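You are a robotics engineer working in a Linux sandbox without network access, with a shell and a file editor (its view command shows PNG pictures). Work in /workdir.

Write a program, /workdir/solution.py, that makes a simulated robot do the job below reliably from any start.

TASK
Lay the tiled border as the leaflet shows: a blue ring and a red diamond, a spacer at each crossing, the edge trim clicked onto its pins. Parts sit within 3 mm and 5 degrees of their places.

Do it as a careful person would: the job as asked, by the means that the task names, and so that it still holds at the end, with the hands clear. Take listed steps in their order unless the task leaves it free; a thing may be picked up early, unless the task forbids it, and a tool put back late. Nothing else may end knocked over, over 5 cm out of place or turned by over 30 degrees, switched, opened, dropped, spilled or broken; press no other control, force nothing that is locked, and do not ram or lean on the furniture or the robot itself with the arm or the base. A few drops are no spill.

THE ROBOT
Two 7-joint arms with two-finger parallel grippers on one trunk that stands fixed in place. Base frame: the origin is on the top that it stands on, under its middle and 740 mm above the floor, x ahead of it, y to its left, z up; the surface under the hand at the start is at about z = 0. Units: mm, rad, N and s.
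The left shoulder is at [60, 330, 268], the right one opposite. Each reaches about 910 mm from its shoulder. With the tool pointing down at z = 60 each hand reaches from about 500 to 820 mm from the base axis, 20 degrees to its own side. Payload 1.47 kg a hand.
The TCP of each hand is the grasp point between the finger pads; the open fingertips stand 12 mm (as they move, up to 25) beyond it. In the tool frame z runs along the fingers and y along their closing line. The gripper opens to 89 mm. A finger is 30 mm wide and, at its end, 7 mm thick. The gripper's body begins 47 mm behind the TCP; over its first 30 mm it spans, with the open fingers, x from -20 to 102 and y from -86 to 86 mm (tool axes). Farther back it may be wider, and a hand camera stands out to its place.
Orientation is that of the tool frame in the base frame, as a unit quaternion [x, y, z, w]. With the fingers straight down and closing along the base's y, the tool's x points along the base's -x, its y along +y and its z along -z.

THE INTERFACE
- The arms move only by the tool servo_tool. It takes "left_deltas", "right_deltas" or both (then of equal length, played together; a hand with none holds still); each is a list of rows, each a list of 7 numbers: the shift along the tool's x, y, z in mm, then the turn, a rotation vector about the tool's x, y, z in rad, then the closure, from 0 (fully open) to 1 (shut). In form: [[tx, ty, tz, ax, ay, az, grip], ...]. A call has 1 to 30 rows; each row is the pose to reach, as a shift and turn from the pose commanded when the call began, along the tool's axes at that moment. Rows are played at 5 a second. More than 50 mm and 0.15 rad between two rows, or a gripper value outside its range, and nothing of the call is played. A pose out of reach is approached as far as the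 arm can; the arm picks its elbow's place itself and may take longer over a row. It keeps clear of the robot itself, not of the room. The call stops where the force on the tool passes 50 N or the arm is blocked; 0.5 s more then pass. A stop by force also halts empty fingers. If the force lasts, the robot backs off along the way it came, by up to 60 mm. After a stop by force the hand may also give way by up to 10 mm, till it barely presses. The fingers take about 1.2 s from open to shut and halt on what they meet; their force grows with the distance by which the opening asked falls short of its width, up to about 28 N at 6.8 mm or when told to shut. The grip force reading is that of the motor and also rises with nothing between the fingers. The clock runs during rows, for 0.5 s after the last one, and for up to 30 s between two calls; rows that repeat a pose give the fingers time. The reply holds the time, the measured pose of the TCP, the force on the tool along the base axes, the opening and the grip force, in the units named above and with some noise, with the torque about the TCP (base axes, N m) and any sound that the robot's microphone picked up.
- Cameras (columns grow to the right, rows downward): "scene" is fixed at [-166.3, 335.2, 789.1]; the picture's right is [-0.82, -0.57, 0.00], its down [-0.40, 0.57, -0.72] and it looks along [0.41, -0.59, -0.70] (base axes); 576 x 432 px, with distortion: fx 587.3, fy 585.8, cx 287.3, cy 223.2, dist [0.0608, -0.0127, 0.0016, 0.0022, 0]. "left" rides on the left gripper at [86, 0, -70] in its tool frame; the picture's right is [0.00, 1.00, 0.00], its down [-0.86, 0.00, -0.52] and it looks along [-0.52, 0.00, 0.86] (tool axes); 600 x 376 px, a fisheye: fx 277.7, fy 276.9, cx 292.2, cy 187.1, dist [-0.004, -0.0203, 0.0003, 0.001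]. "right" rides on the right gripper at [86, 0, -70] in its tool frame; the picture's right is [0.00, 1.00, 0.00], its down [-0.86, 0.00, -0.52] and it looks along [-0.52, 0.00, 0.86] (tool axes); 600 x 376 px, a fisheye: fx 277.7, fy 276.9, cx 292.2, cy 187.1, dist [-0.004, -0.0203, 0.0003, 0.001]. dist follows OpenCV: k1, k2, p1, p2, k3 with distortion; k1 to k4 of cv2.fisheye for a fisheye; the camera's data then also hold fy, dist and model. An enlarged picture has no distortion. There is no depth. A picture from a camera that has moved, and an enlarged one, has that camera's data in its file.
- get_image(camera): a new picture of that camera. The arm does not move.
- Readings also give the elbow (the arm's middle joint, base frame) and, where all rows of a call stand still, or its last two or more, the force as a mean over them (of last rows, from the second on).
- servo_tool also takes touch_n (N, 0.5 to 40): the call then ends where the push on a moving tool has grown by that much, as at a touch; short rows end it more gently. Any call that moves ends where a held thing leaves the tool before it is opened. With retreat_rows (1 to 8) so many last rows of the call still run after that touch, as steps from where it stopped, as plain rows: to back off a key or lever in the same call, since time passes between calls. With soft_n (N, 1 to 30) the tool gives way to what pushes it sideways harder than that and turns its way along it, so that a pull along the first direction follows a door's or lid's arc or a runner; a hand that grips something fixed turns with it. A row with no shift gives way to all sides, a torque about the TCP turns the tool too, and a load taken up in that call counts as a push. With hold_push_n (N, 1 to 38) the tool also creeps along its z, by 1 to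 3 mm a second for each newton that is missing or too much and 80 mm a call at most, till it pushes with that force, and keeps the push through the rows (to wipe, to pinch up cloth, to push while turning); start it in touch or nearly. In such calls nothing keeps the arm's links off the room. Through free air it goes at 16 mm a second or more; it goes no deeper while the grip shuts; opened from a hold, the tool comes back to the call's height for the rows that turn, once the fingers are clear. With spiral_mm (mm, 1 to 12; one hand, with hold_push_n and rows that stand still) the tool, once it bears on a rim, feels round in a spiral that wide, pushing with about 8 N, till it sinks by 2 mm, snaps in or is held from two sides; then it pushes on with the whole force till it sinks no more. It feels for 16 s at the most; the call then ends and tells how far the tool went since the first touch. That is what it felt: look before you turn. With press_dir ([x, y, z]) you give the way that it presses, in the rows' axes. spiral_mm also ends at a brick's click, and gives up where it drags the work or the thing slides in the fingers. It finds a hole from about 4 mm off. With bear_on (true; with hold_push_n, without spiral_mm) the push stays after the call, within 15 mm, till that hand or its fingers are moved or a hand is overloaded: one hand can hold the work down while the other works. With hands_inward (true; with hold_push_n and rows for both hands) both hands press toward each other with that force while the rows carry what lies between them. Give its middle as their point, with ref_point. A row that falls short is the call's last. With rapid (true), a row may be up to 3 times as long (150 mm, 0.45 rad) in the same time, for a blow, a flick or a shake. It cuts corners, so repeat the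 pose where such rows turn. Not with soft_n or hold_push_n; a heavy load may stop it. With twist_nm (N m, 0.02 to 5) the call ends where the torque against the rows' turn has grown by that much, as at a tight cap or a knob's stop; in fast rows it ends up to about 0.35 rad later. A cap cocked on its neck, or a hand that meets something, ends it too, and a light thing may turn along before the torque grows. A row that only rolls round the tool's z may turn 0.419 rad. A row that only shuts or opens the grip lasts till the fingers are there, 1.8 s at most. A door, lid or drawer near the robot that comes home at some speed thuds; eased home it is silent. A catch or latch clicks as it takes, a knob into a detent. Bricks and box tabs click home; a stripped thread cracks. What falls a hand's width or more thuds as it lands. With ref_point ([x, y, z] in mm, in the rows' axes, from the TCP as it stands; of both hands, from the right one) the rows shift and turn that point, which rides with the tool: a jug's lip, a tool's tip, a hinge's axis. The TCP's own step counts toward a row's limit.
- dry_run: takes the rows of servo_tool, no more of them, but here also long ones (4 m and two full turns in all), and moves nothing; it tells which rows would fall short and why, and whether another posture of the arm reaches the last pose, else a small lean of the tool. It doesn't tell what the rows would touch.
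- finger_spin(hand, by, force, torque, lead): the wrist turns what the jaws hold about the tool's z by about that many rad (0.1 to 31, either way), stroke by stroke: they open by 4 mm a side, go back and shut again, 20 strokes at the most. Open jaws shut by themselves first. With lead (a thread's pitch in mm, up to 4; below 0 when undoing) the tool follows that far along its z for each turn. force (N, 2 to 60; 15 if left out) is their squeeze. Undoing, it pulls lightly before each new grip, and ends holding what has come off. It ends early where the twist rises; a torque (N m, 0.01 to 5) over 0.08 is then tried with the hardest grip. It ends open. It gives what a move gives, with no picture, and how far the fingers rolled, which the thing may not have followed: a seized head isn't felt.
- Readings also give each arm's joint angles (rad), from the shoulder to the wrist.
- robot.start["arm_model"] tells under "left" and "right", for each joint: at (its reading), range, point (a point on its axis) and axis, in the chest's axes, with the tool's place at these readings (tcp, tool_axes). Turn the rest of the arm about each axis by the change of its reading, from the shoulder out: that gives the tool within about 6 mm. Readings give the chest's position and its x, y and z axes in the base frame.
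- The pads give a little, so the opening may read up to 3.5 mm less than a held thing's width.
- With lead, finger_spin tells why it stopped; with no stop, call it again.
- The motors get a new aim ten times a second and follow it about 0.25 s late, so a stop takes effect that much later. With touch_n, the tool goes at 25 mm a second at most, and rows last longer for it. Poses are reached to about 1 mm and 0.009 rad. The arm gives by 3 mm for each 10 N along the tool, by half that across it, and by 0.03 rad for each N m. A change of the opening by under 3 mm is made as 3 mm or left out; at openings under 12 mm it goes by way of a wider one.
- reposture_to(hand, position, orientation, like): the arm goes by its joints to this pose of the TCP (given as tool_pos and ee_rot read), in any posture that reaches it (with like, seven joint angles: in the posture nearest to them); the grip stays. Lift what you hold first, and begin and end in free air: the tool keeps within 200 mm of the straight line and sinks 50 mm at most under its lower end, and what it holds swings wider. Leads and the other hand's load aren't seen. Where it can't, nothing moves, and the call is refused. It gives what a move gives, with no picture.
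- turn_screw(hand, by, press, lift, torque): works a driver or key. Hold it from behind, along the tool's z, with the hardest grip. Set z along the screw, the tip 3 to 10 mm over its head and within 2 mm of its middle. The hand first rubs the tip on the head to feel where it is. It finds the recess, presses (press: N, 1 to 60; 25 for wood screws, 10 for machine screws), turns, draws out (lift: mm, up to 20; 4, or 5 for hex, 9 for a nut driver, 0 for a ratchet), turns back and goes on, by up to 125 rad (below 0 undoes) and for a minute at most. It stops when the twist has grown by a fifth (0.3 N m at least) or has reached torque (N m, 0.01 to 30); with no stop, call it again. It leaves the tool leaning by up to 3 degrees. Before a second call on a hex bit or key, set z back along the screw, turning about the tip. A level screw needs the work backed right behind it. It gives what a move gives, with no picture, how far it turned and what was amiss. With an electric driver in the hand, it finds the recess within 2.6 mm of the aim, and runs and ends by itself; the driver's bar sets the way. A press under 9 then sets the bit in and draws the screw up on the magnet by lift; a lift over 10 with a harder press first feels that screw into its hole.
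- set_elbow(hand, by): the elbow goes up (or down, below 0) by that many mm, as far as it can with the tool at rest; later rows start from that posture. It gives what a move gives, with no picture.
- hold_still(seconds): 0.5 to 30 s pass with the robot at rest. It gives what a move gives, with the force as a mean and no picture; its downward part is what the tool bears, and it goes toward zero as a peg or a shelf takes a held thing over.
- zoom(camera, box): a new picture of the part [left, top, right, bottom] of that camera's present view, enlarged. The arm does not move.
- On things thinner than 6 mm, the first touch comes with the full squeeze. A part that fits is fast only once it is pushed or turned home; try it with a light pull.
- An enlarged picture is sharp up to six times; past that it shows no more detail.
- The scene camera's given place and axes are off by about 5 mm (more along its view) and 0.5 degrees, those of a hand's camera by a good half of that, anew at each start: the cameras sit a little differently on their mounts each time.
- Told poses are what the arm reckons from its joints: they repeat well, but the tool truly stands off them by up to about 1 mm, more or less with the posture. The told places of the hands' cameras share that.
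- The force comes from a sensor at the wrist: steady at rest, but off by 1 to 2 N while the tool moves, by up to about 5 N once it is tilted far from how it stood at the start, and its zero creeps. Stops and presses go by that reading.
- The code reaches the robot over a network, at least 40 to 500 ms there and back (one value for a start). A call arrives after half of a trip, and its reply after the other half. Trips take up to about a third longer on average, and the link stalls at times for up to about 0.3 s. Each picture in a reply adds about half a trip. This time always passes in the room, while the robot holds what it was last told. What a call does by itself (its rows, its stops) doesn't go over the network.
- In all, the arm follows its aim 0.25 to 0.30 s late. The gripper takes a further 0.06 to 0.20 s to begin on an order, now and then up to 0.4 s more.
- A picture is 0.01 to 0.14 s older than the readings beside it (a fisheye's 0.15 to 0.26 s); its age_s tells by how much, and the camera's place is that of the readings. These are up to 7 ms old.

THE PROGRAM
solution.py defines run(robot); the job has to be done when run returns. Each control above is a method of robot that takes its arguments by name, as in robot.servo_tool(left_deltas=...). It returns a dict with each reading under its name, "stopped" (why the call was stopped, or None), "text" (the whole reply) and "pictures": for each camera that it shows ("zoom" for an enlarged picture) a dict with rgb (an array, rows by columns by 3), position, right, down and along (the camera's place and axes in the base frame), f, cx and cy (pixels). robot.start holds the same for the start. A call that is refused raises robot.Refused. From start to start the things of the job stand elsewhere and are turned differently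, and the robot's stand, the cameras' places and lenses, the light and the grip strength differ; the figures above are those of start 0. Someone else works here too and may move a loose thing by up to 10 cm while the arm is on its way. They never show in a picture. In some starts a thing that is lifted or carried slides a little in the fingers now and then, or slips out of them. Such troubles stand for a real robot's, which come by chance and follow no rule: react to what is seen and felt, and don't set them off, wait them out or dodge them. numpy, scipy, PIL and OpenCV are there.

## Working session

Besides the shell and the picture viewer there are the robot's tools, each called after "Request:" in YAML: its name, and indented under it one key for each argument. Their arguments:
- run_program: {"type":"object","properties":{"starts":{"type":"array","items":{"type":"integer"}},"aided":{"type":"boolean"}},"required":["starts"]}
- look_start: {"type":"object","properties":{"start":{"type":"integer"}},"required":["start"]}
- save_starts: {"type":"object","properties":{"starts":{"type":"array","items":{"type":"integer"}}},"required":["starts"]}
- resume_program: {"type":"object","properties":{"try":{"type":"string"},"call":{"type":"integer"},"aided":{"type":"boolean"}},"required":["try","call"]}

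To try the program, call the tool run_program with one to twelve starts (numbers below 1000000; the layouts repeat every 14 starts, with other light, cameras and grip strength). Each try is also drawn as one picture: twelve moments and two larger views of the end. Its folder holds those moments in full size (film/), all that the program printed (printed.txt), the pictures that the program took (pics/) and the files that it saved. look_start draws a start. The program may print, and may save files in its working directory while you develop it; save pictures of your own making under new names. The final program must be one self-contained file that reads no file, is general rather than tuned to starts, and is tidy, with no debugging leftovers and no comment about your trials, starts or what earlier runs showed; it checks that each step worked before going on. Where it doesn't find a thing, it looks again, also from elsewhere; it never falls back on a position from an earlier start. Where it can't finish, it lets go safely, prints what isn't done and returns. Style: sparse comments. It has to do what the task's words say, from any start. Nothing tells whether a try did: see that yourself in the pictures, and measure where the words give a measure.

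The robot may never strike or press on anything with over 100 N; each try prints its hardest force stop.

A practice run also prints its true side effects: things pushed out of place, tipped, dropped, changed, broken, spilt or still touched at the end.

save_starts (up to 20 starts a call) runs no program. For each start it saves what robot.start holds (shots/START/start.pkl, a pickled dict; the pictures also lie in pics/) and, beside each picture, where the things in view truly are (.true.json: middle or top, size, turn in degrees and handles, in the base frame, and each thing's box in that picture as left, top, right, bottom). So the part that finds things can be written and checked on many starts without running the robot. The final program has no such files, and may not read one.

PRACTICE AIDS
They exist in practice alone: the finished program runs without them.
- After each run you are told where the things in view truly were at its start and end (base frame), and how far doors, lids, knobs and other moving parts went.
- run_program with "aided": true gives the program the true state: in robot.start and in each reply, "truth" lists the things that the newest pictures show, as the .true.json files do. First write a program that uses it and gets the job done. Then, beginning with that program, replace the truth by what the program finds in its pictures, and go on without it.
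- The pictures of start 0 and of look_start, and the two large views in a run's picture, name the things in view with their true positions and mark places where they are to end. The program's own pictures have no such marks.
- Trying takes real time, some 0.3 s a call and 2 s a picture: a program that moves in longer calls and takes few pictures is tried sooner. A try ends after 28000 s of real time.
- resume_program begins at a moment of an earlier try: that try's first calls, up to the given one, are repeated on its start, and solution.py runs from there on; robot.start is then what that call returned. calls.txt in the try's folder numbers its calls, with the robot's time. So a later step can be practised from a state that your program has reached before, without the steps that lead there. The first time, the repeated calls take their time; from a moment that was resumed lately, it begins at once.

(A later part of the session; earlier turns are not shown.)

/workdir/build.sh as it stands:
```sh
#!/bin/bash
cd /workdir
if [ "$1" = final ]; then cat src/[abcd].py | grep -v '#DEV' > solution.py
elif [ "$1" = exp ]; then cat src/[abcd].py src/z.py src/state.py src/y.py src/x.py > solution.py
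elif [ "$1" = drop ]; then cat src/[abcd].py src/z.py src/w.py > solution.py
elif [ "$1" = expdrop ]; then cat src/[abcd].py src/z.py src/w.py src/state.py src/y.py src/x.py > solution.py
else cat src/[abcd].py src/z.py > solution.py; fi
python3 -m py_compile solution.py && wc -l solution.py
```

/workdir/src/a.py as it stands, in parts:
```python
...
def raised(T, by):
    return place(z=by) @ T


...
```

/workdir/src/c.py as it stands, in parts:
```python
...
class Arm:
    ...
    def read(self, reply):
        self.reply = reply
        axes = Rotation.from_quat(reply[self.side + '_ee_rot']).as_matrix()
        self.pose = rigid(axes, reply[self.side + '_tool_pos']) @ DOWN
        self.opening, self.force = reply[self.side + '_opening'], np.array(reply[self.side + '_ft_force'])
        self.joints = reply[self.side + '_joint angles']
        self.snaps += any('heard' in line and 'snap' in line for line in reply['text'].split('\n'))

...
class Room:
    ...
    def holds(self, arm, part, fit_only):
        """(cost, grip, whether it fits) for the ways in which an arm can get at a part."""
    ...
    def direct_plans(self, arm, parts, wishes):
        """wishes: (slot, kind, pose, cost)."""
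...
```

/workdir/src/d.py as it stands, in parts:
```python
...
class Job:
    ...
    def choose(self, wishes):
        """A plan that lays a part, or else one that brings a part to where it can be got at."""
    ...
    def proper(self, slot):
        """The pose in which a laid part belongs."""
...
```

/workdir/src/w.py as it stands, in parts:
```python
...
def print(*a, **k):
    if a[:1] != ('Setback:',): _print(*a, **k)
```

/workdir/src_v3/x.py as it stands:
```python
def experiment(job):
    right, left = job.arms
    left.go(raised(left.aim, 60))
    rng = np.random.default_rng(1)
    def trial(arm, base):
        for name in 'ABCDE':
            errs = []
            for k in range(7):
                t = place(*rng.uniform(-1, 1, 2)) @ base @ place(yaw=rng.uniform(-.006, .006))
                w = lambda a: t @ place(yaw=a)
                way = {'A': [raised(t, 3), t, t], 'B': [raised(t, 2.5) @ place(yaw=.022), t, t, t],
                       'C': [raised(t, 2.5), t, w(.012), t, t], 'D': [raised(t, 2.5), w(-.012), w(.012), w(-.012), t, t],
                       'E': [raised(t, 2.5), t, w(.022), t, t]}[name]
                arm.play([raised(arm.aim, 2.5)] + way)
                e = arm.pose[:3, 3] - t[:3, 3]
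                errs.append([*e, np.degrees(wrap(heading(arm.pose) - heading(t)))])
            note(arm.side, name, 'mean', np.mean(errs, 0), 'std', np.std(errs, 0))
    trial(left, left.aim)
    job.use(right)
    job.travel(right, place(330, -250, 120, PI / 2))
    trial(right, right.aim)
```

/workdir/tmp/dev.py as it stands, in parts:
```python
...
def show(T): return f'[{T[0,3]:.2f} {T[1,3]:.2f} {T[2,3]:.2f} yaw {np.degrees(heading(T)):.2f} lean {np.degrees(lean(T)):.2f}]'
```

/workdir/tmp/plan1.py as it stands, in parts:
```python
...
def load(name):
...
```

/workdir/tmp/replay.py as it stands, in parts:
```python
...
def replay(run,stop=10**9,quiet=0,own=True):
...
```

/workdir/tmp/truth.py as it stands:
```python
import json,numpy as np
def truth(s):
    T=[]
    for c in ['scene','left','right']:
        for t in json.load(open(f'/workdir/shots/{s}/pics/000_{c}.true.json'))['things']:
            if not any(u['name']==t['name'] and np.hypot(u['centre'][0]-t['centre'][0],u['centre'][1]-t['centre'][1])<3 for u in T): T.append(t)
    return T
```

```bash
cd /workdir && sed -n 400,800p src/d.py; cat src/z.py src/w.py src/x.py src/y.py; cat tmp/plan1.py tmp/p1.py tmp/state.py
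```

```text
        self.check_hold(plan)
        self.carrying, plan.part.pose = None, pose
        if plan.slot is None:
            self.room.loose.append(plan.part)
        else:
            self.room.laid[plan.slot] = plan.part
        rolled = abs(plan.arm.aim[2, 1]) > 0.5
        plan.arm.grip(plan.width + 3 if rolled else plan.wide if plan.slot is None else plan.width + 6)

    def put_down(self, plan):
        arm, put = plan.arm, plan.goal @ plan.grip
        arm.go(raised(put, 28))
        went = arm.lower(32, 3.5, 3)
        self.check_hold(plan)
        if went < 17:
            self.room.bare = self.room.bare & ~footprint((plan.goal, plan.part.lo, plan.part.hi), 10)
            self.unsure = True
            raise Trouble('something lay on the spot')
        self.release(plan, plan.goal)
        if lean(plan.goal) > 0.3:
            plan.part.lay(*settled(plan.part, plan.goal))
            self.lost = self.room.loose.pop()
            arm.go(place(*20 * arm.aim[:3, 2]) @ arm.aim, step=5)
        arm.go(raised(arm.aim, 60))

    def in_hand(self, plan, extent, top=None):
        """Where the held part is; `top` is the height of its top where it bears on something."""
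        arm, part = plan.arm, plan.part
        self.check_hold(plan)
        part.pose = arm.shift @ arm.pose @ inv(plan.grip)
        view = self.study(arm, part, extent)
        hand = view.shift @ arm.pose
        pad = hand @ place(z=3 - fingertip(plan.width))
        spread = np.array([3, 0.7, 0.6, 0.005, 0.06, 0.15 if part.kind == 'spacer' else 0.01])
        slides = sorted(itertools.product((0, 5, -5, 10, -10), (0, -1.5, -3.5), (0, 0.1, -0.1, 0.25, -0.25)),
                        key=lambda s: abs(s[0]) + abs(s[1]) + 30 * abs(s[2]))
        guesses = [pad @ place(x, 0, z) @ pitched(pitch) @ inv(pad) @ hand @ inv(plan.grip) for x, z, pitch in slides]
        view.camera.margin = 1.0 if part.kind == 'spacer' else -3.5
        pose, share = best_fit([view], part, guesses[:12], spread, (3, 2, 1, 0.5, 0.5), axes=hand, enough=0.9)
        if share < 0.75:
            pose, share = best_fit([view], part, guesses, spread, (3, 2, 1, 0.5, 0.5), axes=hand)
        if top is not None and lean(pose) < 0.04 and abs(pose[2, 3] - top) < 3:
            ray = pose[:3, 3] - view.eye
            pose = place(*ray * (top - pose[2, 3]) / ray[2]) @ pose
            pose, share = fit([view], part, pose, spread * (1, 1, 0.12, 1, 1, 1), (1.5, 1, 0.5, 0.5), axes=hand)
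        view.camera.margin = 1.2
        note('  held', show(inv(self.room.board) @ pose), f'{share:.2f} slid', show(inv(hand) @ pose @ plan.grip))  #DEV
        keep(view, [(part.edges(view), pose, ())])  #DEV
        if share < 0.55 or lean(pose) > 0.22:
            raise Trouble('a part has shifted in the fingers')
        part.pose, plan.grip = pose, inv(pose) @ hand
        return pose

    def correction(self, arm, pose, goal):
        """The motion that takes a held part over its goal at its present height, and upright if it can."""
        goal = at_height(goal, pose[2, 3])
        if lean(pose) < 0.025 or not arm.reaches([goal @ inv(pose) @ arm.aim]):
            pose = levelled(pose, pose[2, 3])
        return goal @ inv(pose)

    def on_board(self, x, y):
        return self.room.board @ place(x, y) @ inv(self.room.board)

    def proper(self, slot):
        """The pose in which a laid part belongs."""
        if isinstance(slot, tuple):
            return self.slot_pose(slot)
        pose = self.room.board @ (place(-59.5, 0, FACE) if slot == 'trim' else place(0, CROSSINGS[slot], FACE + 16.5))
        if slot != 'trim' and slot in self.room.laid:
            pose = pose @ place(yaw=round(heading(inv(pose) @ self.room.laid[slot].pose) / (PI / 2)) * PI / 2)
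        return pose

    # ------------------------------------------------------------ tiles

    def slot_pose(self, slot):
        """Each motif's corner points to its crossing; a front tile lines up with the one behind it."""
        room, (row, column) = self.room, slot
        x, y = ROWS[row], COLUMNS[column]
        if row and (0, column) in room.laid:
            y = np.clip((inv(room.board) @ room.laid[0, column].pose)[1, 3], max(y - 0.4, -79.9), min(y + 0.4, 79.9))
        return room.board @ place(x, y, FACE, np.arctan2(1 if column % 2 == 0 else -1, -np.sign(x)) - PI / 4)

    def open_slots(self):
        """(slot, colour, pose) of the tiles whose turn it is."""
        for slots in ORDER:
            if slots := [slot for slot in slots if slot not in self.room.laid]:
                return [(slot, colour(slot), self.slot_pose(slot)) for slot in slots]
        return []

    def lay_tile(self):
        plan = self.fetch([(slot, kind, self.on_board(-9.5 * (slot in SLID_IN), 0) @ goal, 0.5 * (slot[1] in (1, 2)))
                           for slot, kind, goal in self.open_slots()])
        if plan is None:
            return
        arm, (row, column) = plan.arm, plan.slot
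        inward = (column == 0) - (column == 3)
        for gap in (2.2, 3.5, 5):
            off_rails = self.on_board(-gap * (row == 0), inward * (1.6 if (row, column + inward) in self.room.laid else gap))
            pose = self.in_hand(plan, (90, 85))
            arm.go_exactly(self.correction(arm, pose, off_rails @ plan.goal) @ arm.aim)
            drop = pose[2, 3] - FACE
            went = arm.lower(drop + 3, 3.5, 3)
            note('  down', round(went, 1), 'of', round(drop, 1))  #DEV
            if went > drop - 3.5:
                break
            arm.go_exactly(raised(arm.aim, went + 2))
        else:
            self.disturbed = True
            raise Trouble('a tile does not go down')
        pose = self.in_hand(plan, (90, 85), FACE)
        arm.hop_to(levelled(plan.goal, 0) @ inv(levelled(pose, 0)) @ arm.pose, 0.25, 0.3)
        self.release(plan, plan.goal)
        self.crooked.add(plan.slot)
        self.true_up(plan.slot, arm)

    def close(self, slot, shift, turn):
        miss = inv(self.slot_pose(slot)) @ self.room.laid[slot].pose
        return np.linalg.norm(miss[:2, 3]) < shift and abs(heading(miss)) < turn

    def straight(self, slot, tries):
        """Whether a tile lies well enough to leave room for the spacers."""
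        slits = min(self.crossing(k)[1].min() for k in range(3) if slot[1] - k in (0, 1))
        note('    slits', slot, round(slits, 2))  #DEV
        return (self.close(slot, 0.25 + 0.07 * tries, 0.006 + 0.0015 * tries)
                or self.close(slot, 1.2, 0.025) and slits > (2.9, 2.65)[slot[0]] - 0.05 * tries)

    def true_up(self, slot, arm=None):
        """Checks a laid tile and slides it to its place with the fingertips on its face."""
        tile, lag, last = self.room.laid[slot], 0.55, None
        arm = arm or self.go_to_one([(0, place(*tile.pose[:2, 3], 98, k * PI / 2)) for k in range(4)], 22, 46)
        for tries in range(9):
            arm.go(at_height(arm.aim, max(arm.aim[2, 3], 75)), place(*tile.pose[:2, 3], 98, heading(arm.aim)), rest=2)
            view, goal = self.study(arm, tile, (90, 85)), self.slot_pose(slot)
            spacers = [part.box(1) for part in self.room.laid.values() if part.kind == 'spacer']
            pose, share = best_fit([view], tile, [tile.pose, goal if last is None else last],
                                   (2, 2, 0.1, 0.002, 0.002, 0.03), (4, 2.5, 1.5, 0.7, 0.5), spacers)
            keep(view, [(TILES[tile.kind], pose, ())])  #DEV
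            if share < 0.6:
                self.lose(tile, 'a tile does not lie flat in its place')
            tile.pose = levelled(pose, FACE)
            miss, turn = goal[:2, 3] - pose[:2, 3], wrap(heading(goal) - heading(pose))
            note('  tile', slot, 'off', -miss, round(-np.degrees(turn), 2), f'{share:.2f}')  #DEV
            if self.straight(slot, tries) or (spacers or tries > 6) and tries > 1 and self.close(slot, 2, 0.05):
                return self.crooked.remove(slot)
            if last is not None and apart(last, pose) < 0.15:
                lag += 0.3
            arm.ask(22)
            arm.go_exactly(at_height(arm.aim, 70), place(*pose[:2, 3], FACE + fingertip(22) + 3, heading(arm.aim)))
            arm.lower(6, 2.5, 1.5)
            turn = (turn + 0.008 * np.sign(turn)) * (abs(turn) > 0.005)
            length = np.linalg.norm(miss)
            miss *= (length > 0.2) * (1 + (lag + 0.04 * length) / max(length, 0.2))
            pressed, aim = raised(arm.aim, -1.1), place(*miss, -1.7) @ swivelled(arm.aim, turn)
            arm.move(pressed, pressed, aim, aim, aim, raised(aim, 6), step=3, rest=0)
            last, tile.pose = tile.pose, goal
        raise Trouble('a tile could not be set straight')

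    # ------------------------------------------------------------ spacers

    def crossing(self, k):
        """The middle of the free cross between four tiles, and the widths of its two slits."""
        room = self.room
        frame = room.board @ place(0, CROSSINGS[k])
        lo, hi = np.full(2, -9.0), np.full(2, 9.0)
        for slot in itertools.product((0, 1), (k, k + 1)):
            pose = inv(frame) @ (room.laid[slot].pose if slot in room.laid else self.slot_pose(slot))
            pose = place(*pose[:2, 3], 0, wrap(heading(pose), PI / 2))
            side = np.sign(pose[:2, 3])
            near = apply(pose, np.c_[-side * np.array([[25, 25], [25, 15], [15, 25]]), np.zeros(3)])
            for axis in (0, 1):
                edge = near[[0, axis + 1], axis]
                if side[axis] > 0:
                    hi[axis] = min(hi[axis], *edge)
                else:
                    lo[axis] = max(lo[axis], *edge)
        return frame @ place(*(lo + hi) / 2, FACE + 16.5), hi - lo

    def set_spacer(self):
        room = self.room
        plan = self.fetch([(k, 'spacer', self.crossing(k)[0] @ place(yaw=turn * PI / 2), 0.0)
                           for k in range(3) if k not in room.laid for turn in range(4)])
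        if plan is None:
            return
        arm, foot = plan.arm, place(z=-25.5)
        for tries, offset in enumerate(((0, 0), (0, 0), (0, 0), (0, 0.4), (0, -0.4), (0.4, 0), (-0.4, 0))):
            pose = self.in_hand(plan, (48, 48))
            middle, slits = self.crossing(plan.slot)
            plan.goal = place(*middle[:3, 3], heading(plan.goal))
            move = self.correction(arm, pose @ foot, place(*offset) @ plan.goal @ foot)
            goal = move @ arm.pose
            arm.go_exactly(move @ arm.aim)
            arm.hop_to(goal, 0.3)
            drop = (move @ pose)[2, 3] + arm.aim[2, 3] - goal[2, 3] - plan.goal[2, 3]
            went = arm.lower(drop + 3.5, 3, 1.3)
            if went < drop - 3 and tries:
                went += arm.lower(drop + 3.5 - went, 8, 1.3)
            note('  down', round(went, 1), 'of', round(drop, 1), 'slits', slits)  #DEV
            if went > drop - 2:
                break
            arm.go_exactly(raised(arm.aim, went + 12 - drop))
        else:
            self.disturbed = True
            raise Trouble('a spacer does not go in')
        self.release(plan, plan.goal)
        arm.go(raised(arm.aim, 45), rest=2)
        view = self.study(arm, plan.part, (48, 48))
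        tiles = [part.box() for part in room.laid.values() if part.kind in TILES]
        pose, share = fit([view], plan.part, plan.goal, (0.5, 0.5, 2, 0.03, 0.03, 0.03), (2, 1, 0.6), tiles)
        note('  spacer', show(inv(room.board) @ pose), f'{share:.2f}')  #DEV
        keep(view, [(plan.part.edges(view), pose, tiles)])  #DEV
        if share < 0.5 or pose[2, 3] > plan.goal[2, 3] + 2.5:
            self.lose(plan.part, 'a spacer does not sit in its crossing')

    # ------------------------------------------------------------ trim

    def lay_trim(self):
        seat, low = self.proper('trim'), DEPTHS['trim'] + 0.9
        plan = self.fetch([('trim', 'trim', raised(seat, low), 0.0)])
        if plan is None:
            return
        arm = plan.arm
        for _ in range(4):
            pose = self.in_hand(plan, (50, 125))
            move, down = self.correction(arm, pose, seat), pose[2, 3] - 16 - 24.5
            over, goal = move @ arm.aim, move @ arm.pose
            arm.go_exactly(self.on_board(-2, 0) @ over)
            if arm.lower(down, 4, 3) > down - 1.5 and self.onto_pins(arm, raised(over, -down), goal):
                break
            arm.go_exactly(over)
        else:
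            raise Trouble('the trim does not find its pins')
        self.release(plan, seat)
        arm.go(raised(arm.aim, 50))

    def onto_pins(self, arm, start, goal):
        """Lowers the held trim till the inner finger is just above the tiles."""
        arm.go(start, step=3)
        arm.hop_to(goal, 0.3)
        left = lambda: (arm.shift @ arm.pose)[2, 3] - fingertip(14) - FACE - 0.7
        arm.lower(left(), 4, 1.5)
        note('  down, left', round(left(), 1), show(arm.pose), arm.force)  #DEV
        for radius in (1.2, 1.8):
            if left() > 0.8 or arm.force[2] > 1:
                arm.wiggle(min(left() + 0.3, 2.5), radius)
                note('  wiggle, left', round(left(), 1), show(arm.pose), arm.force)  #DEV
        return left() < 1.2

    def press_trim(self):
        seat, trim = self.proper('trim'), self.room.laid['trim']
        spots = [(abs(y) / 20, seat @ place(0, y, fingertip(0) + 46, yaw))
                 for y in (0, 20, -20, 40, -40, 60, -60) for yaw in (PI / 2, -PI / 2)]
        arm = self.go_to_one(spots, 0, 54)
        view, snaps = self.study(arm, trim, (50, 125)), arm.snaps
        guesses = [seat @ motion(np.array([0, 0, z, tilt, 0, 0])) for z, tilt in ((1.5, 0), (4, 0.04), (4, -0.04), (8, 0))]
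        pose, share = best_fit([view], trim, guesses + [trim.pose], (0.7, 0.7, 1, 0.01, 0.005, 0.005), (2, 1, 0.6))
        note('  trim', show(inv(seat) @ pose), f'{share:.2f}')  #DEV
        keep(view, [(trim.edges(view), pose, ())])  #DEV
        if share < 0.5:
            self.lose(trim, 'the trim does not lie on its pins')
        above = inv(arm.shift) @ raised(arm.aim, -32)
        for radius in (1.3, 1.8, 2.4, None):
            arm.go_exactly(above)
            top = 14 - arm.lower(18, 3, 2)
            note('  touch', round(top, 1))  #DEV
            if not -3 < top < 11.5:
                self.lose(trim, 'the trim does not lie on its pins')
            if top < 2.6 or radius is None:
                break
            arm.wiggle(2, radius)
        for force in (18, 28, 38, None):
            if force:
                arm.play([arm.aim] * 8, hold_push_n=force, soft_n=3)
            else:
                arm.play([raised(arm.aim, -z) for z in (1.3, 2.6, 2.6, 2.6)])
            note('  press', force, show(arm.pose), arm.force, brief(arm.reply))  #DEV
            if arm.snaps > snaps:
                break
        arm.play([arm.aim] * 6, hold_push_n=2)
        note('  eased', show(arm.pose), arm.force)  #DEV
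        arm.move(raised(arm.aim, 30), step=10)
        arm.go(raised(above, 55))
        self.clicked, trim.pose = any(arm.snaps for arm in self.arms), seat
        if not self.clicked:
            self.failed['press'] += 1
            if self.failed['press'] % 2 == 0:
                self.unseat(trim, top < 1)
            raise Trouble('the trim does not click')

    def unseat(self, trim, flush):
        """Lifts one end of the trim, past the tiles, onto the top of its pin. A trim that went all the
        way down without a click is upside down, which its looks don't tell."""
        seat = self.proper('trim')
        spots = [(0, seat @ place(0, 121.3 * side, fingertip(14) - 6.3 + 45, side * turn))
                 for side in (1, -1) for turn in (PI / 2, -PI / 2)]
        arm = self.go_to_one(spots, 20, 45)
        self.study(arm, trim, (50, 125))
        low = inv(arm.shift) @ raised(arm.aim, -45)
        arm.go_exactly(raised(low, 12))
        arm.hop_to(raised(low, 12), 0.3)
        if arm.lower(12, 4, 2) > 9.5:
            arm.grip(0)
            arm.go(raised(arm.aim, 15), self.on_board(-4.5, 0) @ raised(arm.aim, 15), step=3)
            arm.lower(5, 3, 1.5)
            note('  unseat', show(arm.pose), arm.opening)  #DEV
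            arm.grip(20)
        trim.lay(raised(seat, 5), 'back' if flush else 'top')
        self.lose(trim, 'the trim has to be laid anew')

    # ------------------------------------------------------------ the whole

    def let_go(self):
        """Sets down what is still held, on a free spot if it can, and lifts the open hands clear."""
        plan = self.carrying
        if plan:
            arm, part = plan.arm, plan.part
            part.pose = arm.wake @ inv(plan.grip)
            arm.play([arm.aim] * 3)
            if arm.opening > plan.width - 4:
                self.failed[plan.key] += 0.7
                part.pose = arm.pose @ inv(plan.grip)
                for aside in itertools.islice(self.room.side_plans(arm, part, plan.grip, False, lambda _: True), 4):
                    if way := self.way_with(aside, arm.aim):
                        if arm.move(way[0], step=12) and arm.move(*way[1:]):
                            arm.move(raised(aside.goal @ aside.grip, 30))
                        break
                if arm.opening > plan.width - 4:
                    arm.lower(70, 3.5, 3)
                part.pose = arm.pose @ inv(plan.grip)
            self.carrying, self.lost = None, part
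        for arm in self.arms:
            if not arm.parked and arm.aim[2, 3] < 110:
                if arm.closure == 1:
                    arm.grip(min(arm.opening + 8, 89))
                arm.move(at_height(arm.aim, 120), step=15)

    def next_step(self):
        room = self.room
        if room is None:
            return self.explore
        self.crooked &= set(room.laid)
        steps = [(self.lost, self.look_for_lost), (self.unsure, self.search),
                 (any(not part.grounded for part in room.loose), lambda: self.fetch([])),
                 (self.disturbed, self.inspect), (self.crooked, lambda: self.true_up(min(self.crooked))),
                 (self.open_slots(), self.lay_tile), (any(k not in room.laid for k in range(3)), self.set_spacer),
                 ('trim' not in room.laid, self.lay_trim), (not self.clicked, self.press_trim),
                 (not self.inspected, self.inspect)]
        return next((step for due, step in steps if due), None)

    def undone(self):
        laid = self.room.laid if self.room else {}
        tiles = sum(isinstance(slot, tuple) and slot not in self.crooked for slot in laid)
        spacers = sum(k in laid for k in range(3))
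        return [text for text, due in ((f'{8 - tiles} tiles', tiles < 8), (f'{3 - spacers} spacers', spacers < 3),
                                       ('the trim', not self.clicked), ('the last check', not self.inspected)) if due]

    def work(self):
        """Takes step after step till all is done, or till too many in a row bring no progress."""
        troubles = (Trouble, self.robot.Refused, ValueError, cv2.error)
        best = idle = 0
        while (step := self.next_step()) and idle < 36:
            try:
                step()
            except troubles as trouble:
                note('TROUBLE', trouble, '' if isinstance(trouble, Trouble) else traceback.format_exc())  #DEV
                print('Setback:', trouble)
                with contextlib.suppress(*troubles):
                    self.let_go()
            done = len(self.room.laid) if self.room else 0
            best, idle = max(best, done), 0 if done > best else idle + 1 + 2 * (step in (self.explore, self.search))

    def finish(self):
        self.let_go()
        for arm in self.arms:
            arm.ask(89)
        self.use(None)


def run(robot):
    job = Job(robot)
    try:
        job.work()
    finally:
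        with contextlib.suppress(Trouble, robot.Refused):
            job.finish()
        print('Not done: ' + ', '.join(job.undone()) if job.undone() else 'The border is laid.')


# ---- development harness
import pickle, time, traceback, os
np.set_printoptions(precision=2, suppress=True, linewidth=200)
_LOG, _REC, _KEEP = [None], [], []
def note(*a):
    t = _REC[-1][2].get('time_s', 0) if _REC and isinstance(_REC[-1][2], dict) else 0
    print(f'{len(_REC):3d}', *a, file=_LOG[0], flush=True)
def show(T): return f'[{T[0,3]:.2f} {T[1,3]:.2f} {T[2,3]:.2f} y{np.degrees(heading(T)):.2f} l{np.degrees(lean(T)):.1f}]'
def brief(r):
    return ' | '.join(l for l in r['text'].split('\n') if not l.startswith(('left_', 'right_', 'chest', 'time')) and 'joints allow' not in l)[:260]
def keep(view, items): pass
class _Recorder:
    def __init__(s, robot): s.robot, s.start, s.Refused = robot, robot.start, robot.Refused; s.t = {}
    def __getattr__(s, name):
        def call(**kw):
            t0 = time.time()
            try: r = getattr(s.robot, name)(**kw)
            except s.Refused as e:
                _REC.append((name, kw, str(e))); note('REFUSED', name, e); raise
            a = s.t.setdefault(name, [0, 0]); a[0] += 1; a[1] += time.time() - t0
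            q = dict(r); q['pictures'] = {k: dict(p, rgb=cv2.imencode('.png', p['rgb'])[1]) for k, p in r.get('pictures', {}).items()}
            _REC.append((name, kw, q))
            if 'heard' in r.get('text', ''): note('  HEARD', brief(r))
            return r
        return call
_run = run
def run(robot):
    _LOG[0] = open('log.txt', 'w'); r = _Recorder(robot); t0 = time.time()
    try: _run(r)
    except Exception: traceback.print_exc(); traceback.print_exc(file=_LOG[0])
    note('END sim', [x[2].get('time_s') for x in _REC if isinstance(x[2], dict) and 'time_s' in x[2]][-1:], 'real', round(time.time() - t0), 'cpu', round(time.process_time()), {k: (v[0], round(v[1])) for k, v in r.t.items()})
    pickle.dump((robot.start, _REC), open('rec.pkl', 'wb'))


# ---- fault injection (development only)
import random
_DROP = {'blue': 0.035, 'red': 0.035, 'spacer': 0.06, 'trim': 0.12}
_LEFT = {'blue': 3, 'red': 3, 'spacer': 5, 'trim': 4}
_JOB = [None]
_init, _play = Job.__init__, Arm.play
def _job_init(self, robot):
    _init(self, robot); _JOB[0] = self
def _faulty(self, path, **options):
    job = _JOB[0]; plan = job and job.carrying
    if plan and plan.arm is self and not options and self.opening > plan.width - 4 and _LEFT[plan.part.kind]:
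        kind = plan.part.kind
        for k, pose in enumerate(path):
            low = apply(pose @ inv(plan.grip), corners(plan.part.lo, plan.part.hi))[:, 2].min()
            if low > 27 and random.random() < _DROP[kind]:
                _LEFT[kind] -= 1
                path = (path + [path[-1]] * 3)[:k + 3]
                rows = self.rows(path)
                self.ask(plan.width + 8)
                for row in rows[self.side + '_deltas'][k:]: row[6] = self.closure
                self.read(self.robot.servo_tool(**rows)); self.aim = self.pose
                note('INJECT', kind, show(pose @ inv(plan.grip)))
                self.ask(0); _play(self, [self.aim] * 3)
                return False
    return _play(self, path, **options)
Job.__init__, Arm.play = _job_init, _faulty
_print = print
def print(*a, **k):
    if a[:1] != ('Setback:',): _print(*a, **k)


def experiment(job):
    laid, step = len(job.room.laid), job.next_step
    job.next_step = lambda: step() if len(job.room.laid) <= laid + 1 or 'trim' in job.room.laid else None
    job.let_go()
    job.work()
    job.finish()
    print(job.undone())


# ---- restoring a state for experiments
def restore(robot):
    import zlib, base64
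    st = min(pickle.loads(zlib.decompress(base64.b64decode(_STATE))), key=lambda s: abs(s['start']['time_s'] - robot.start['time_s']))
    note('resumed at', st['start']['time_s'], robot.start['time_s'])
    robot.start = st['start']
    job = Job(robot)
    job.room = Room(st['board']); job.room.survey(st['bare'] | (st['heights'] > 0), st['heights'] > 0)
    job.room.loose = [Part(*p) for p in st['loose']]
    job.room.laid = {k: Part(*p) for k, p in st['laid'].items()}
    job.lost = st['lost'] and Part(*st['lost'])
    job.__dict__.update(st['flags'])
    for arm in job.arms:
        a = st['arms'][arm.side]
        arm.camera.__dict__.update(a['cam'])
        arm.closure, arm.shift, arm.parked, arm.aim = a['closure'], a['shift'], a['parked'], a['aim']
    if st['carrying']:
        side, part, grip, goal, slot = st['carrying']
        job.carrying = Plan([a for a in job.arms if a.side == side][0], Part(*part), grip, goal, slot)
    return job
def _run(robot):
    experiment(restore(robot))
exec(open('/workdir/tmp/dev.py').read())
def note(*a): print(*a)
def keep(*a): pass
def load(name):
    st=pickle.load(open(f'/workdir/tmp/states/{name}.pkl','rb'))
    class Rb:
        start=st['start']
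        class Refused(Exception): pass
        def servo_tool(s,**k): return s.start
        def dry_run(s,**k): return {'text':'every row is in reach'}
    job=Job(Rb())
    job.room = Room(st['board']); job.room.survey(st['bare'] | (st['heights'] > 0), st['heights'] > 0)
    job.room.loose = [Part(*p) for p in st['loose']]
    job.room.laid = {k: Part(*p) for k, p in st['laid'].items()}
    job.use=lambda a:None
    return job
exec(open('/workdir/tmp/plan1.py').read())
import time
job=load('041_start62_682'); room=job.room
for dx in (0,-1,-2,-3,-4,-5,2):
    room.board=place(303.9+dx,-328.5); t=time.time()
    seat=raised(job.proper('trim'),6.4)
    print(dx,[(a.side,s,round(a.ease(seat@place(0,0,-5.5,y)@place(s)@place(z=25)))) for a in job.arms for y in (PI/2,-PI/2) for s in (0,50,68,-68) if a.ease(seat@place(0,0,-5.5,y)@place(s)@place(z=25))>-5])
# usage: state.py RUN K [RUN K ...]: dumps the job's states after K calls, for resume experiments (build.sh exp)
import sys
args=sys.argv[1:]; sys.argv=sys.argv[:1]
exec(open('/workdir/tmp/replay.py').read())
import zlib,base64
os.makedirs('/workdir/tmp/states',exist_ok=True)
STATES={}
for name,K in zip(args[::2],args[1::2]):
    f=f'/workdir/tmp/states/{name}_{K}.pkl'
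    if not os.path.exists(f):
        job=replay(name,int(K),10**9)
        room=job.room
        heights=np.zeros(GRID.shape[:2],np.float32)
        for z,d in zip(STOREYS,room.distance): heights[d==0]=z+1
        P=lambda p:p and (p.kind,p.pose,getattr(p,'up','top'))
        c=job.carrying
        st=dict(board=room.board,heights=heights,bare=room.bare,loose=[P(p) for p in room.loose],laid={k:P(p) for k,p in room.laid.items()},
          arms={a.side:dict(cam=dict(a.camera.__dict__),closure=a.closure,shift=a.shift,parked=a.parked,aim=a.aim) for a in job.arms},
          carrying=c and (c.arm.side,P(c.part),c.grip,c.goal,c.slot),lost=P(job.lost),
          flags={k:getattr(job,k) for k in ('crooked','disturbed','clicked','searches')})
        st['start']={k:v for k,v in RB.start.items() if k!='pictures'}
        st['start']['pictures']={s:{k:v for k,v in p.items() if k!='rgb'} for s,p in RB.start['pictures'].items()}
        for n,kw,r in RB.rec[:RB.k]:
            if isinstance(r,dict) and 'left_tool_pos' in r: st['start'].update({k:v for k,v in r.items() if k!='pictures'})
        pickle.dump(st,open(f,'wb'))
    st=pickle.load(open(f,'rb')); STATES[f]=st
    print(name,K,'t',st['start']['time_s'],'laid',len(st['laid']),'loose',[p[0] for p in st['loose']],'carrying',st['carrying'] and st['carrying'][1][0],'lost',st['lost'] and st['lost'][0])
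open('/workdir/src/state.py','w').write('_STATE = %r\n'%base64.b64encode(zlib.compress(pickle.dumps(list(STATES.values())))))
```

```bash
cd /workdir && cat tmp/dev.py; cat > tmp/p2.py <<'EOF'
exec(open('/workdir/tmp/plan1.py').read())
import time
job=load('041_start62_682'); room=job.room
print([(p.kind, show(p.pose), p.up) for p in room.loose], list(room.laid))
t=time.time()
wishes=[('trim','trim',raised(job.proper('trim'),6.4),0.0)]
for arm in job.arms:
    print(arm.side,[(round(c,1)) for c,p in room.direct_plans(arm,room.loose,wishes)], [(round(c,1),f) for c,g,f in room.holds(arm,room.loose[0],False)][:8])
p=job.choose(wishes)
print(p.arm.side, show(p.pick), p.slot, show(p.goal), time.time()-t)
EOF
./build.sh; python3 tmp/p2.py
```

```text
import sys,pickle,glob,json
for _n in 'abcd':
    try: exec(compile(open(f'/workdir/src/{_n}.py').read(),f'/workdir/src/{_n}.py','exec'))
    except FileNotFoundError: pass
np.set_printoptions(precision=2,suppress=True,linewidth=170)
sys.path.insert(0,'/workdir/tmp')
from truth import truth
def oldtool(q):
    return rigid(Rotation.from_rotvec([0,0,q[3]]).as_matrix()@Rotation.from_rotvec([q[4],q[5],0]).as_matrix()@np.diag([-1.,1,-1]),q[:3])
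def oldview(p,mount=None):
    if isinstance(p,str): p=pickle.load(open(p,'rb'))
    if 'q' in p: tool=oldtool(p['q'])
    else:
        u,_,v=np.linalg.svd(np.c_[p['right'],p['down'],p['along']]); tool=rigid(u@v,p['position'])@inv(rigid(CAMERA_AXES,CAMERA_AT))
    return View(p,tool@np.diag([-1.,1,-1,1]),p.get('opening',88.9),Camera() if mount is None else mount)
def draw(view,items,k=1.5,im=None,boxes=()):
    if im is None: im=cv2.resize(np.clip(view.rgb[:,:,::-1]*1.2,0,255).astype(np.uint8),None,fx=k,fy=k,interpolation=cv2.INTER_CUBIC)
    for rows,T in items:
        rows=rows(T) if callable(rows) else rows
        P=apply(T,rows[:,:3]); ok=view.sees(P,boxes)
        for u,o in zip(view.project(P),ok):
            if abs(u).max()<5000: cv2.circle(im,tuple((((u+.5)*k-.5)*16).astype(int).tolist()),20,(0,255,255) if o else (255,0,255),-1,cv2.LINE_AA,4)
    return im
def drawhand(view,im,k=1.5):
    for T,lo,hi in hand_boxes(view.shift@view.hand,view.opening,0):
        P=apply(T,np.vstack([np.linspace(a,b,30) for a,b in itertools.combinations(corners(lo,hi),2) if (a!=b).sum()==1]))
        for u in view.project(P):
            if abs(u).max()<5000: cv2.circle(im,tuple((((u+.5)*k-.5)).astype(int).tolist()),1,(255,255,0),-1)
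    return im
def montage(ims,cols,out='/workdir/tmp/g1.png'):
    h=max(i.shape[0] for i in ims); w=max(i.shape[1] for i in ims)
    o=np.zeros((h*((len(ims)+cols-1)//cols),w*cols,3),np.uint8)
    for k,i in enumerate(ims): o[k//cols*h:k//cols*h+i.shape[0], k%cols*w:k%cols*w+i.shape[1]]=i
    cv2.imwrite(out,o)
def show(T): return f'[{T[0,3]:.2f} {T[1,3]:.2f} {T[2,3]:.2f} yaw {np.degrees(heading(T)):.2f} lean {np.degrees(lean(T)):.2f}]'
1995 solution.py
[('trim', '[160.20 -282.23 16.00 yaw -8.48 lean 0.00]', 'top')] [(0, 0), (0, 3), (0, 1), (0, 2), (1, 3), (1, 0), (1, 1), (1, 2), 0, 1, 2]
right [] [(2.3, False), (np.float64(2.5), False), (2.9, False), (np.float64(3.5), False), (3.8, False), (np.float64(4.0), False), (4.4, False), (np.float64(4.5), False)]
left [] [(2.3, False), (np.float64(2.5), False), (2.9, False), (3.8, False), (4.4, False), (np.float64(4.6), False), (np.float64(4.6), False), (np.float64(4.6), False)]
right [161.87 -270.97 32.21 yaw -98.48 lean 26.93] None [180.00 -176.19 16.00 yaw -8.48 lean 0.00] 0.17706871032714844
```

```bash
cd /workdir && cat tmp/stocks.py; ls runs | tail -40; ls tmp/states; cat tmp/replay.py; cat tmp/ev.sh tmp/lg.sh; df -h . | tail -1
```

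```text
import sys
args=sys.argv[1:]; sys.argv=sys.argv[:1]
exec(open('/workdir/tmp/replay.py').read())
for name in args:
    start,rec=pickle.load(open(glob.glob(f'/workdir/runs/{name}*/rec.pkl')[0],'rb'))
    log=open(glob.glob(f'/workdir/runs/{name}*/log.txt')[0]).read().split('\n')
    ks=[int(l.split()[0]) for l in log if ' stock ' in l]
    exec(open('/workdir/tmp/dev.py').read())
    job=replay(name,ks[0],10**9,own=False); QUIET=0
    for k in ks[1:5]:
        views=[]
        for j in range(k-1,0,-1):
            n,kw,r=rec[j]
            if n=='get_image' and len(views)<8:
                side=kw['camera']; arm=[a for a in job.arms if a.side==side][0]
                arm.read([x[2] for x in rec[:j] if isinstance(x[2],dict) and side+'_tool_pos' in x[2]][-1])
                p=r['pictures'][side]; views.append(View(dict(p,rgb=cv2.imdecode(p['rgb'],1)),arm.pose,arm.opening,arm.camera))
        job.take_stock(views); print(name,k,np.round(job.room.newly_covered()).tolist())
021_start43
022_start45
023_start43
024_start43
025_start43
026_start43
027_start43
028_start43
029_start43
030_start43
031_start43
032_start43
033_start42
034_start44
035_start45
036_start48
036_start49
036_start50
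036_start51
036_start52
036_start53
037_start54
037_start55
037_start56
037_start57
037_start58
037_start59
037_start60
037_start61
038_start56
039_start57
040_start61
041_start62
041_start63
041_start64
041_start65
041_start66
041_start67
041_start68
041_start69
020_start42_535.pkl
020_start43_775.pkl
020_start44_435.pkl
020_start45_191.pkl
037_start56_478.pkl
037_start57_415.pkl
037_start61_690.pkl
041_start62_682.pkl
# usage: replay.py RUN [out picture numbers...]; replays recorded replies through the present src
exec(open('/workdir/tmp/dev.py').read())
import os
def note(*a): print(f'{RB.k:3d}',*a) if RB.k>=QUIET else None
def show(T): return f'[{T[0,3]:.2f} {T[1,3]:.2f} {T[2,3]:.2f} y{np.degrees(heading(T)):.2f} l{np.degrees(lean(T)):.1f}]'
def brief(r): return ' | '.join(l for l in r['text'].split('\n') if not l.startswith(('left_', 'right_', 'chest', 'time')) and 'joints allow' not in l)[:260]
KEPT={}; QUIET=0
def keep(view,items): KEPT.setdefault(RB.k,(view,[]))[1].extend(items)
class End(BaseException): pass
class Replay:
    class Refused(Exception): pass
    def __init__(s,run,stop=10**9):
        s.start,s.rec=pickle.load(open(glob.glob(f'/workdir/runs/{run}*/rec.pkl')[0],'rb')); s.k=0; s.stop=stop
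    def __getattr__(s,name):
        def call(**kw):
            if s.k>=min(len(s.rec),s.stop) or s.rec[s.k][0]!=name: print('replay ends at',s.k,name); raise End()
            r=s.rec[s.k][2]; s.k+=1
            if isinstance(r,str): raise s.Refused(r)
            r=dict(r); r['pictures']={k:dict(p,rgb=cv2.imdecode(p['rgb'],1)) for k,p in r['pictures'].items()}
            return r
        return call
def replay(run,stop=10**9,quiet=0,own=True):
    global RB,JOB,QUIET
    if own: exec(open(glob.glob(f'/workdir/runs/{run}*/solution.py')[0]).read().split('# ---- development harness')[0],globals())
    QUIET=quiet; RB=Replay(run,stop); JOB=Job(RB)
    inj={int(l.split()[0]) for l in open(glob.glob(f'/workdir/runs/{run}*/log.txt')[0]) if 'INJECT' in l}
    play=Arm.play
    def faulty(self,path,**o):
        if RB.k+1 in inj:
            play(self,path); self.aim=self.pose; b=getattr(self,'behind',None); self.ask(0); play(self,[self.aim]*3); self.behind=b; return False
        return play(self,path,**o)
    Arm.play=faulty
    try:
        import io,contextlib as cl
        with cl.redirect_stdout(io.StringIO() if quiet>10**8 else sys.stdout): JOB.work()
    except End: pass
    except Trouble as t: print('Trouble',t)
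    return JOB
def pic(k,scale=1,marks=True):
    view,items=KEPT[k]; im=None
    for rows,T,boxes in items if marks else []: im=draw(view,[(rows,T)],scale,im,boxes)
    if im is None: im=draw(view,[],scale)
    cv2.putText(im,str(k),(5,20),0,.7,(255,255,255),2); return im
def raw(run,ks,cols=3):
    rec=Replay(run).rec; ims=[]
    for k in ks:
        im=np.clip(cv2.imdecode(list(rec[k-1][2]['pictures'].values())[0]['rgb'],1)[:,:,::-1]*1.2,0,255).astype(np.uint8).copy(); cv2.putText(im,str(k),(5,20),0,.7,(255,255,255),2); ims.append(im)
    montage(ims,cols)
if __name__=='__main__' and len(sys.argv)>1:
    ks=[int(a) for a in sys.argv[2:]]
    replay(sys.argv[1],max(ks) if ks else 10**9,min(ks) if ks else 0)
    if ks: montage([pic(k) for k in ks if k in KEPT],3)
#!/bin/bash
# ev.sh RUN [from call] [to call]
awk -v a=${2:-0} -v b=${3:-99999} '$1>=a && $1<=b' /workdir/runs/$1*/log.txt | grep -E "TROUBLE|END|Error|REFUSED|lost|stock|INJECT|plan .*None|held thing|spot .* 0\.[0-5]" | grep -v "stopped on its way" | sed -E 's/(\.[0-9])[0-9]/\1/g; s/stopped in row.*//; s/ +/ /g' | cut -c1-170
#!/bin/bash
# lg.sh RUN from to [pattern]
awk -v a=${2:-0} -v b=${3:-99999} '$1>=a && $1<=b' /workdir/runs/$1*/log.txt | grep -E "${4:-TROUBLE|lost|drag|INJECT|plan |spot|grip|down|HEARD|press|touch|trim|unseat}" | grep -v "stopped on its way" | sed -E 's/(\.[0-9])[0-9]/\1/g; s/ +/ /g' | cut -c1-150
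/dev/vda        252G  7.9G   74G  10% /
```

```bash
cd /workdir && cat > tmp/mkrooms.py <<'EOF'
import sys
sys.argv=sys.argv[:1]
exec(open('/workdir/tmp/replay.py').read())
out={}
for d in sorted(glob.glob('/workdir/runs/03[67]_*')+glob.glob('/workdir/runs/041_*')):
    name=os.path.basename(d)
    log=open(d+'/log.txt').read().split('\n')
    k=[int(l.split()[0]) for l in log if ' stock ' in l][0]
    exec(open('/workdir/tmp/dev.py').read())
    job=replay(name,k,10**9,own=False)
    room=job.room
    start={k:v for k,v in RB.start.items() if k!='pictures'}
    start['pictures']={s:{k:v for k,v in p.items() if k!='rgb'} for s,p in RB.start['pictures'].items()}
    out[name]=dict(board=room.board,table=room.table,covered=room.covered,loose=[(p.kind,p.pose,p.up) for p in room.loose],start=start)
    print(name,len(room.loose),flush=True)
pickle.dump(out,open('/workdir/tmp/rooms.pkl','wb'))
EOF
time python3 tmp/mkrooms.py 2>&1 | tail -30
```

```text
036_start48 12
036_start49 12
036_start50 12
036_start51 12
036_start52 12
036_start53 12
037_start54 12
037_start55 12
037_start56 12
037_start57 12
037_start58 12
037_start59 12
037_start60 12
037_start61 12
041_start62 12
041_start63 12
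041_start64 12
041_start65 12
041_start66 12
041_start67 12
041_start68 12
041_start69 12
real	2m32.060s
user	4m13.664s
sys	0m3.226s
```

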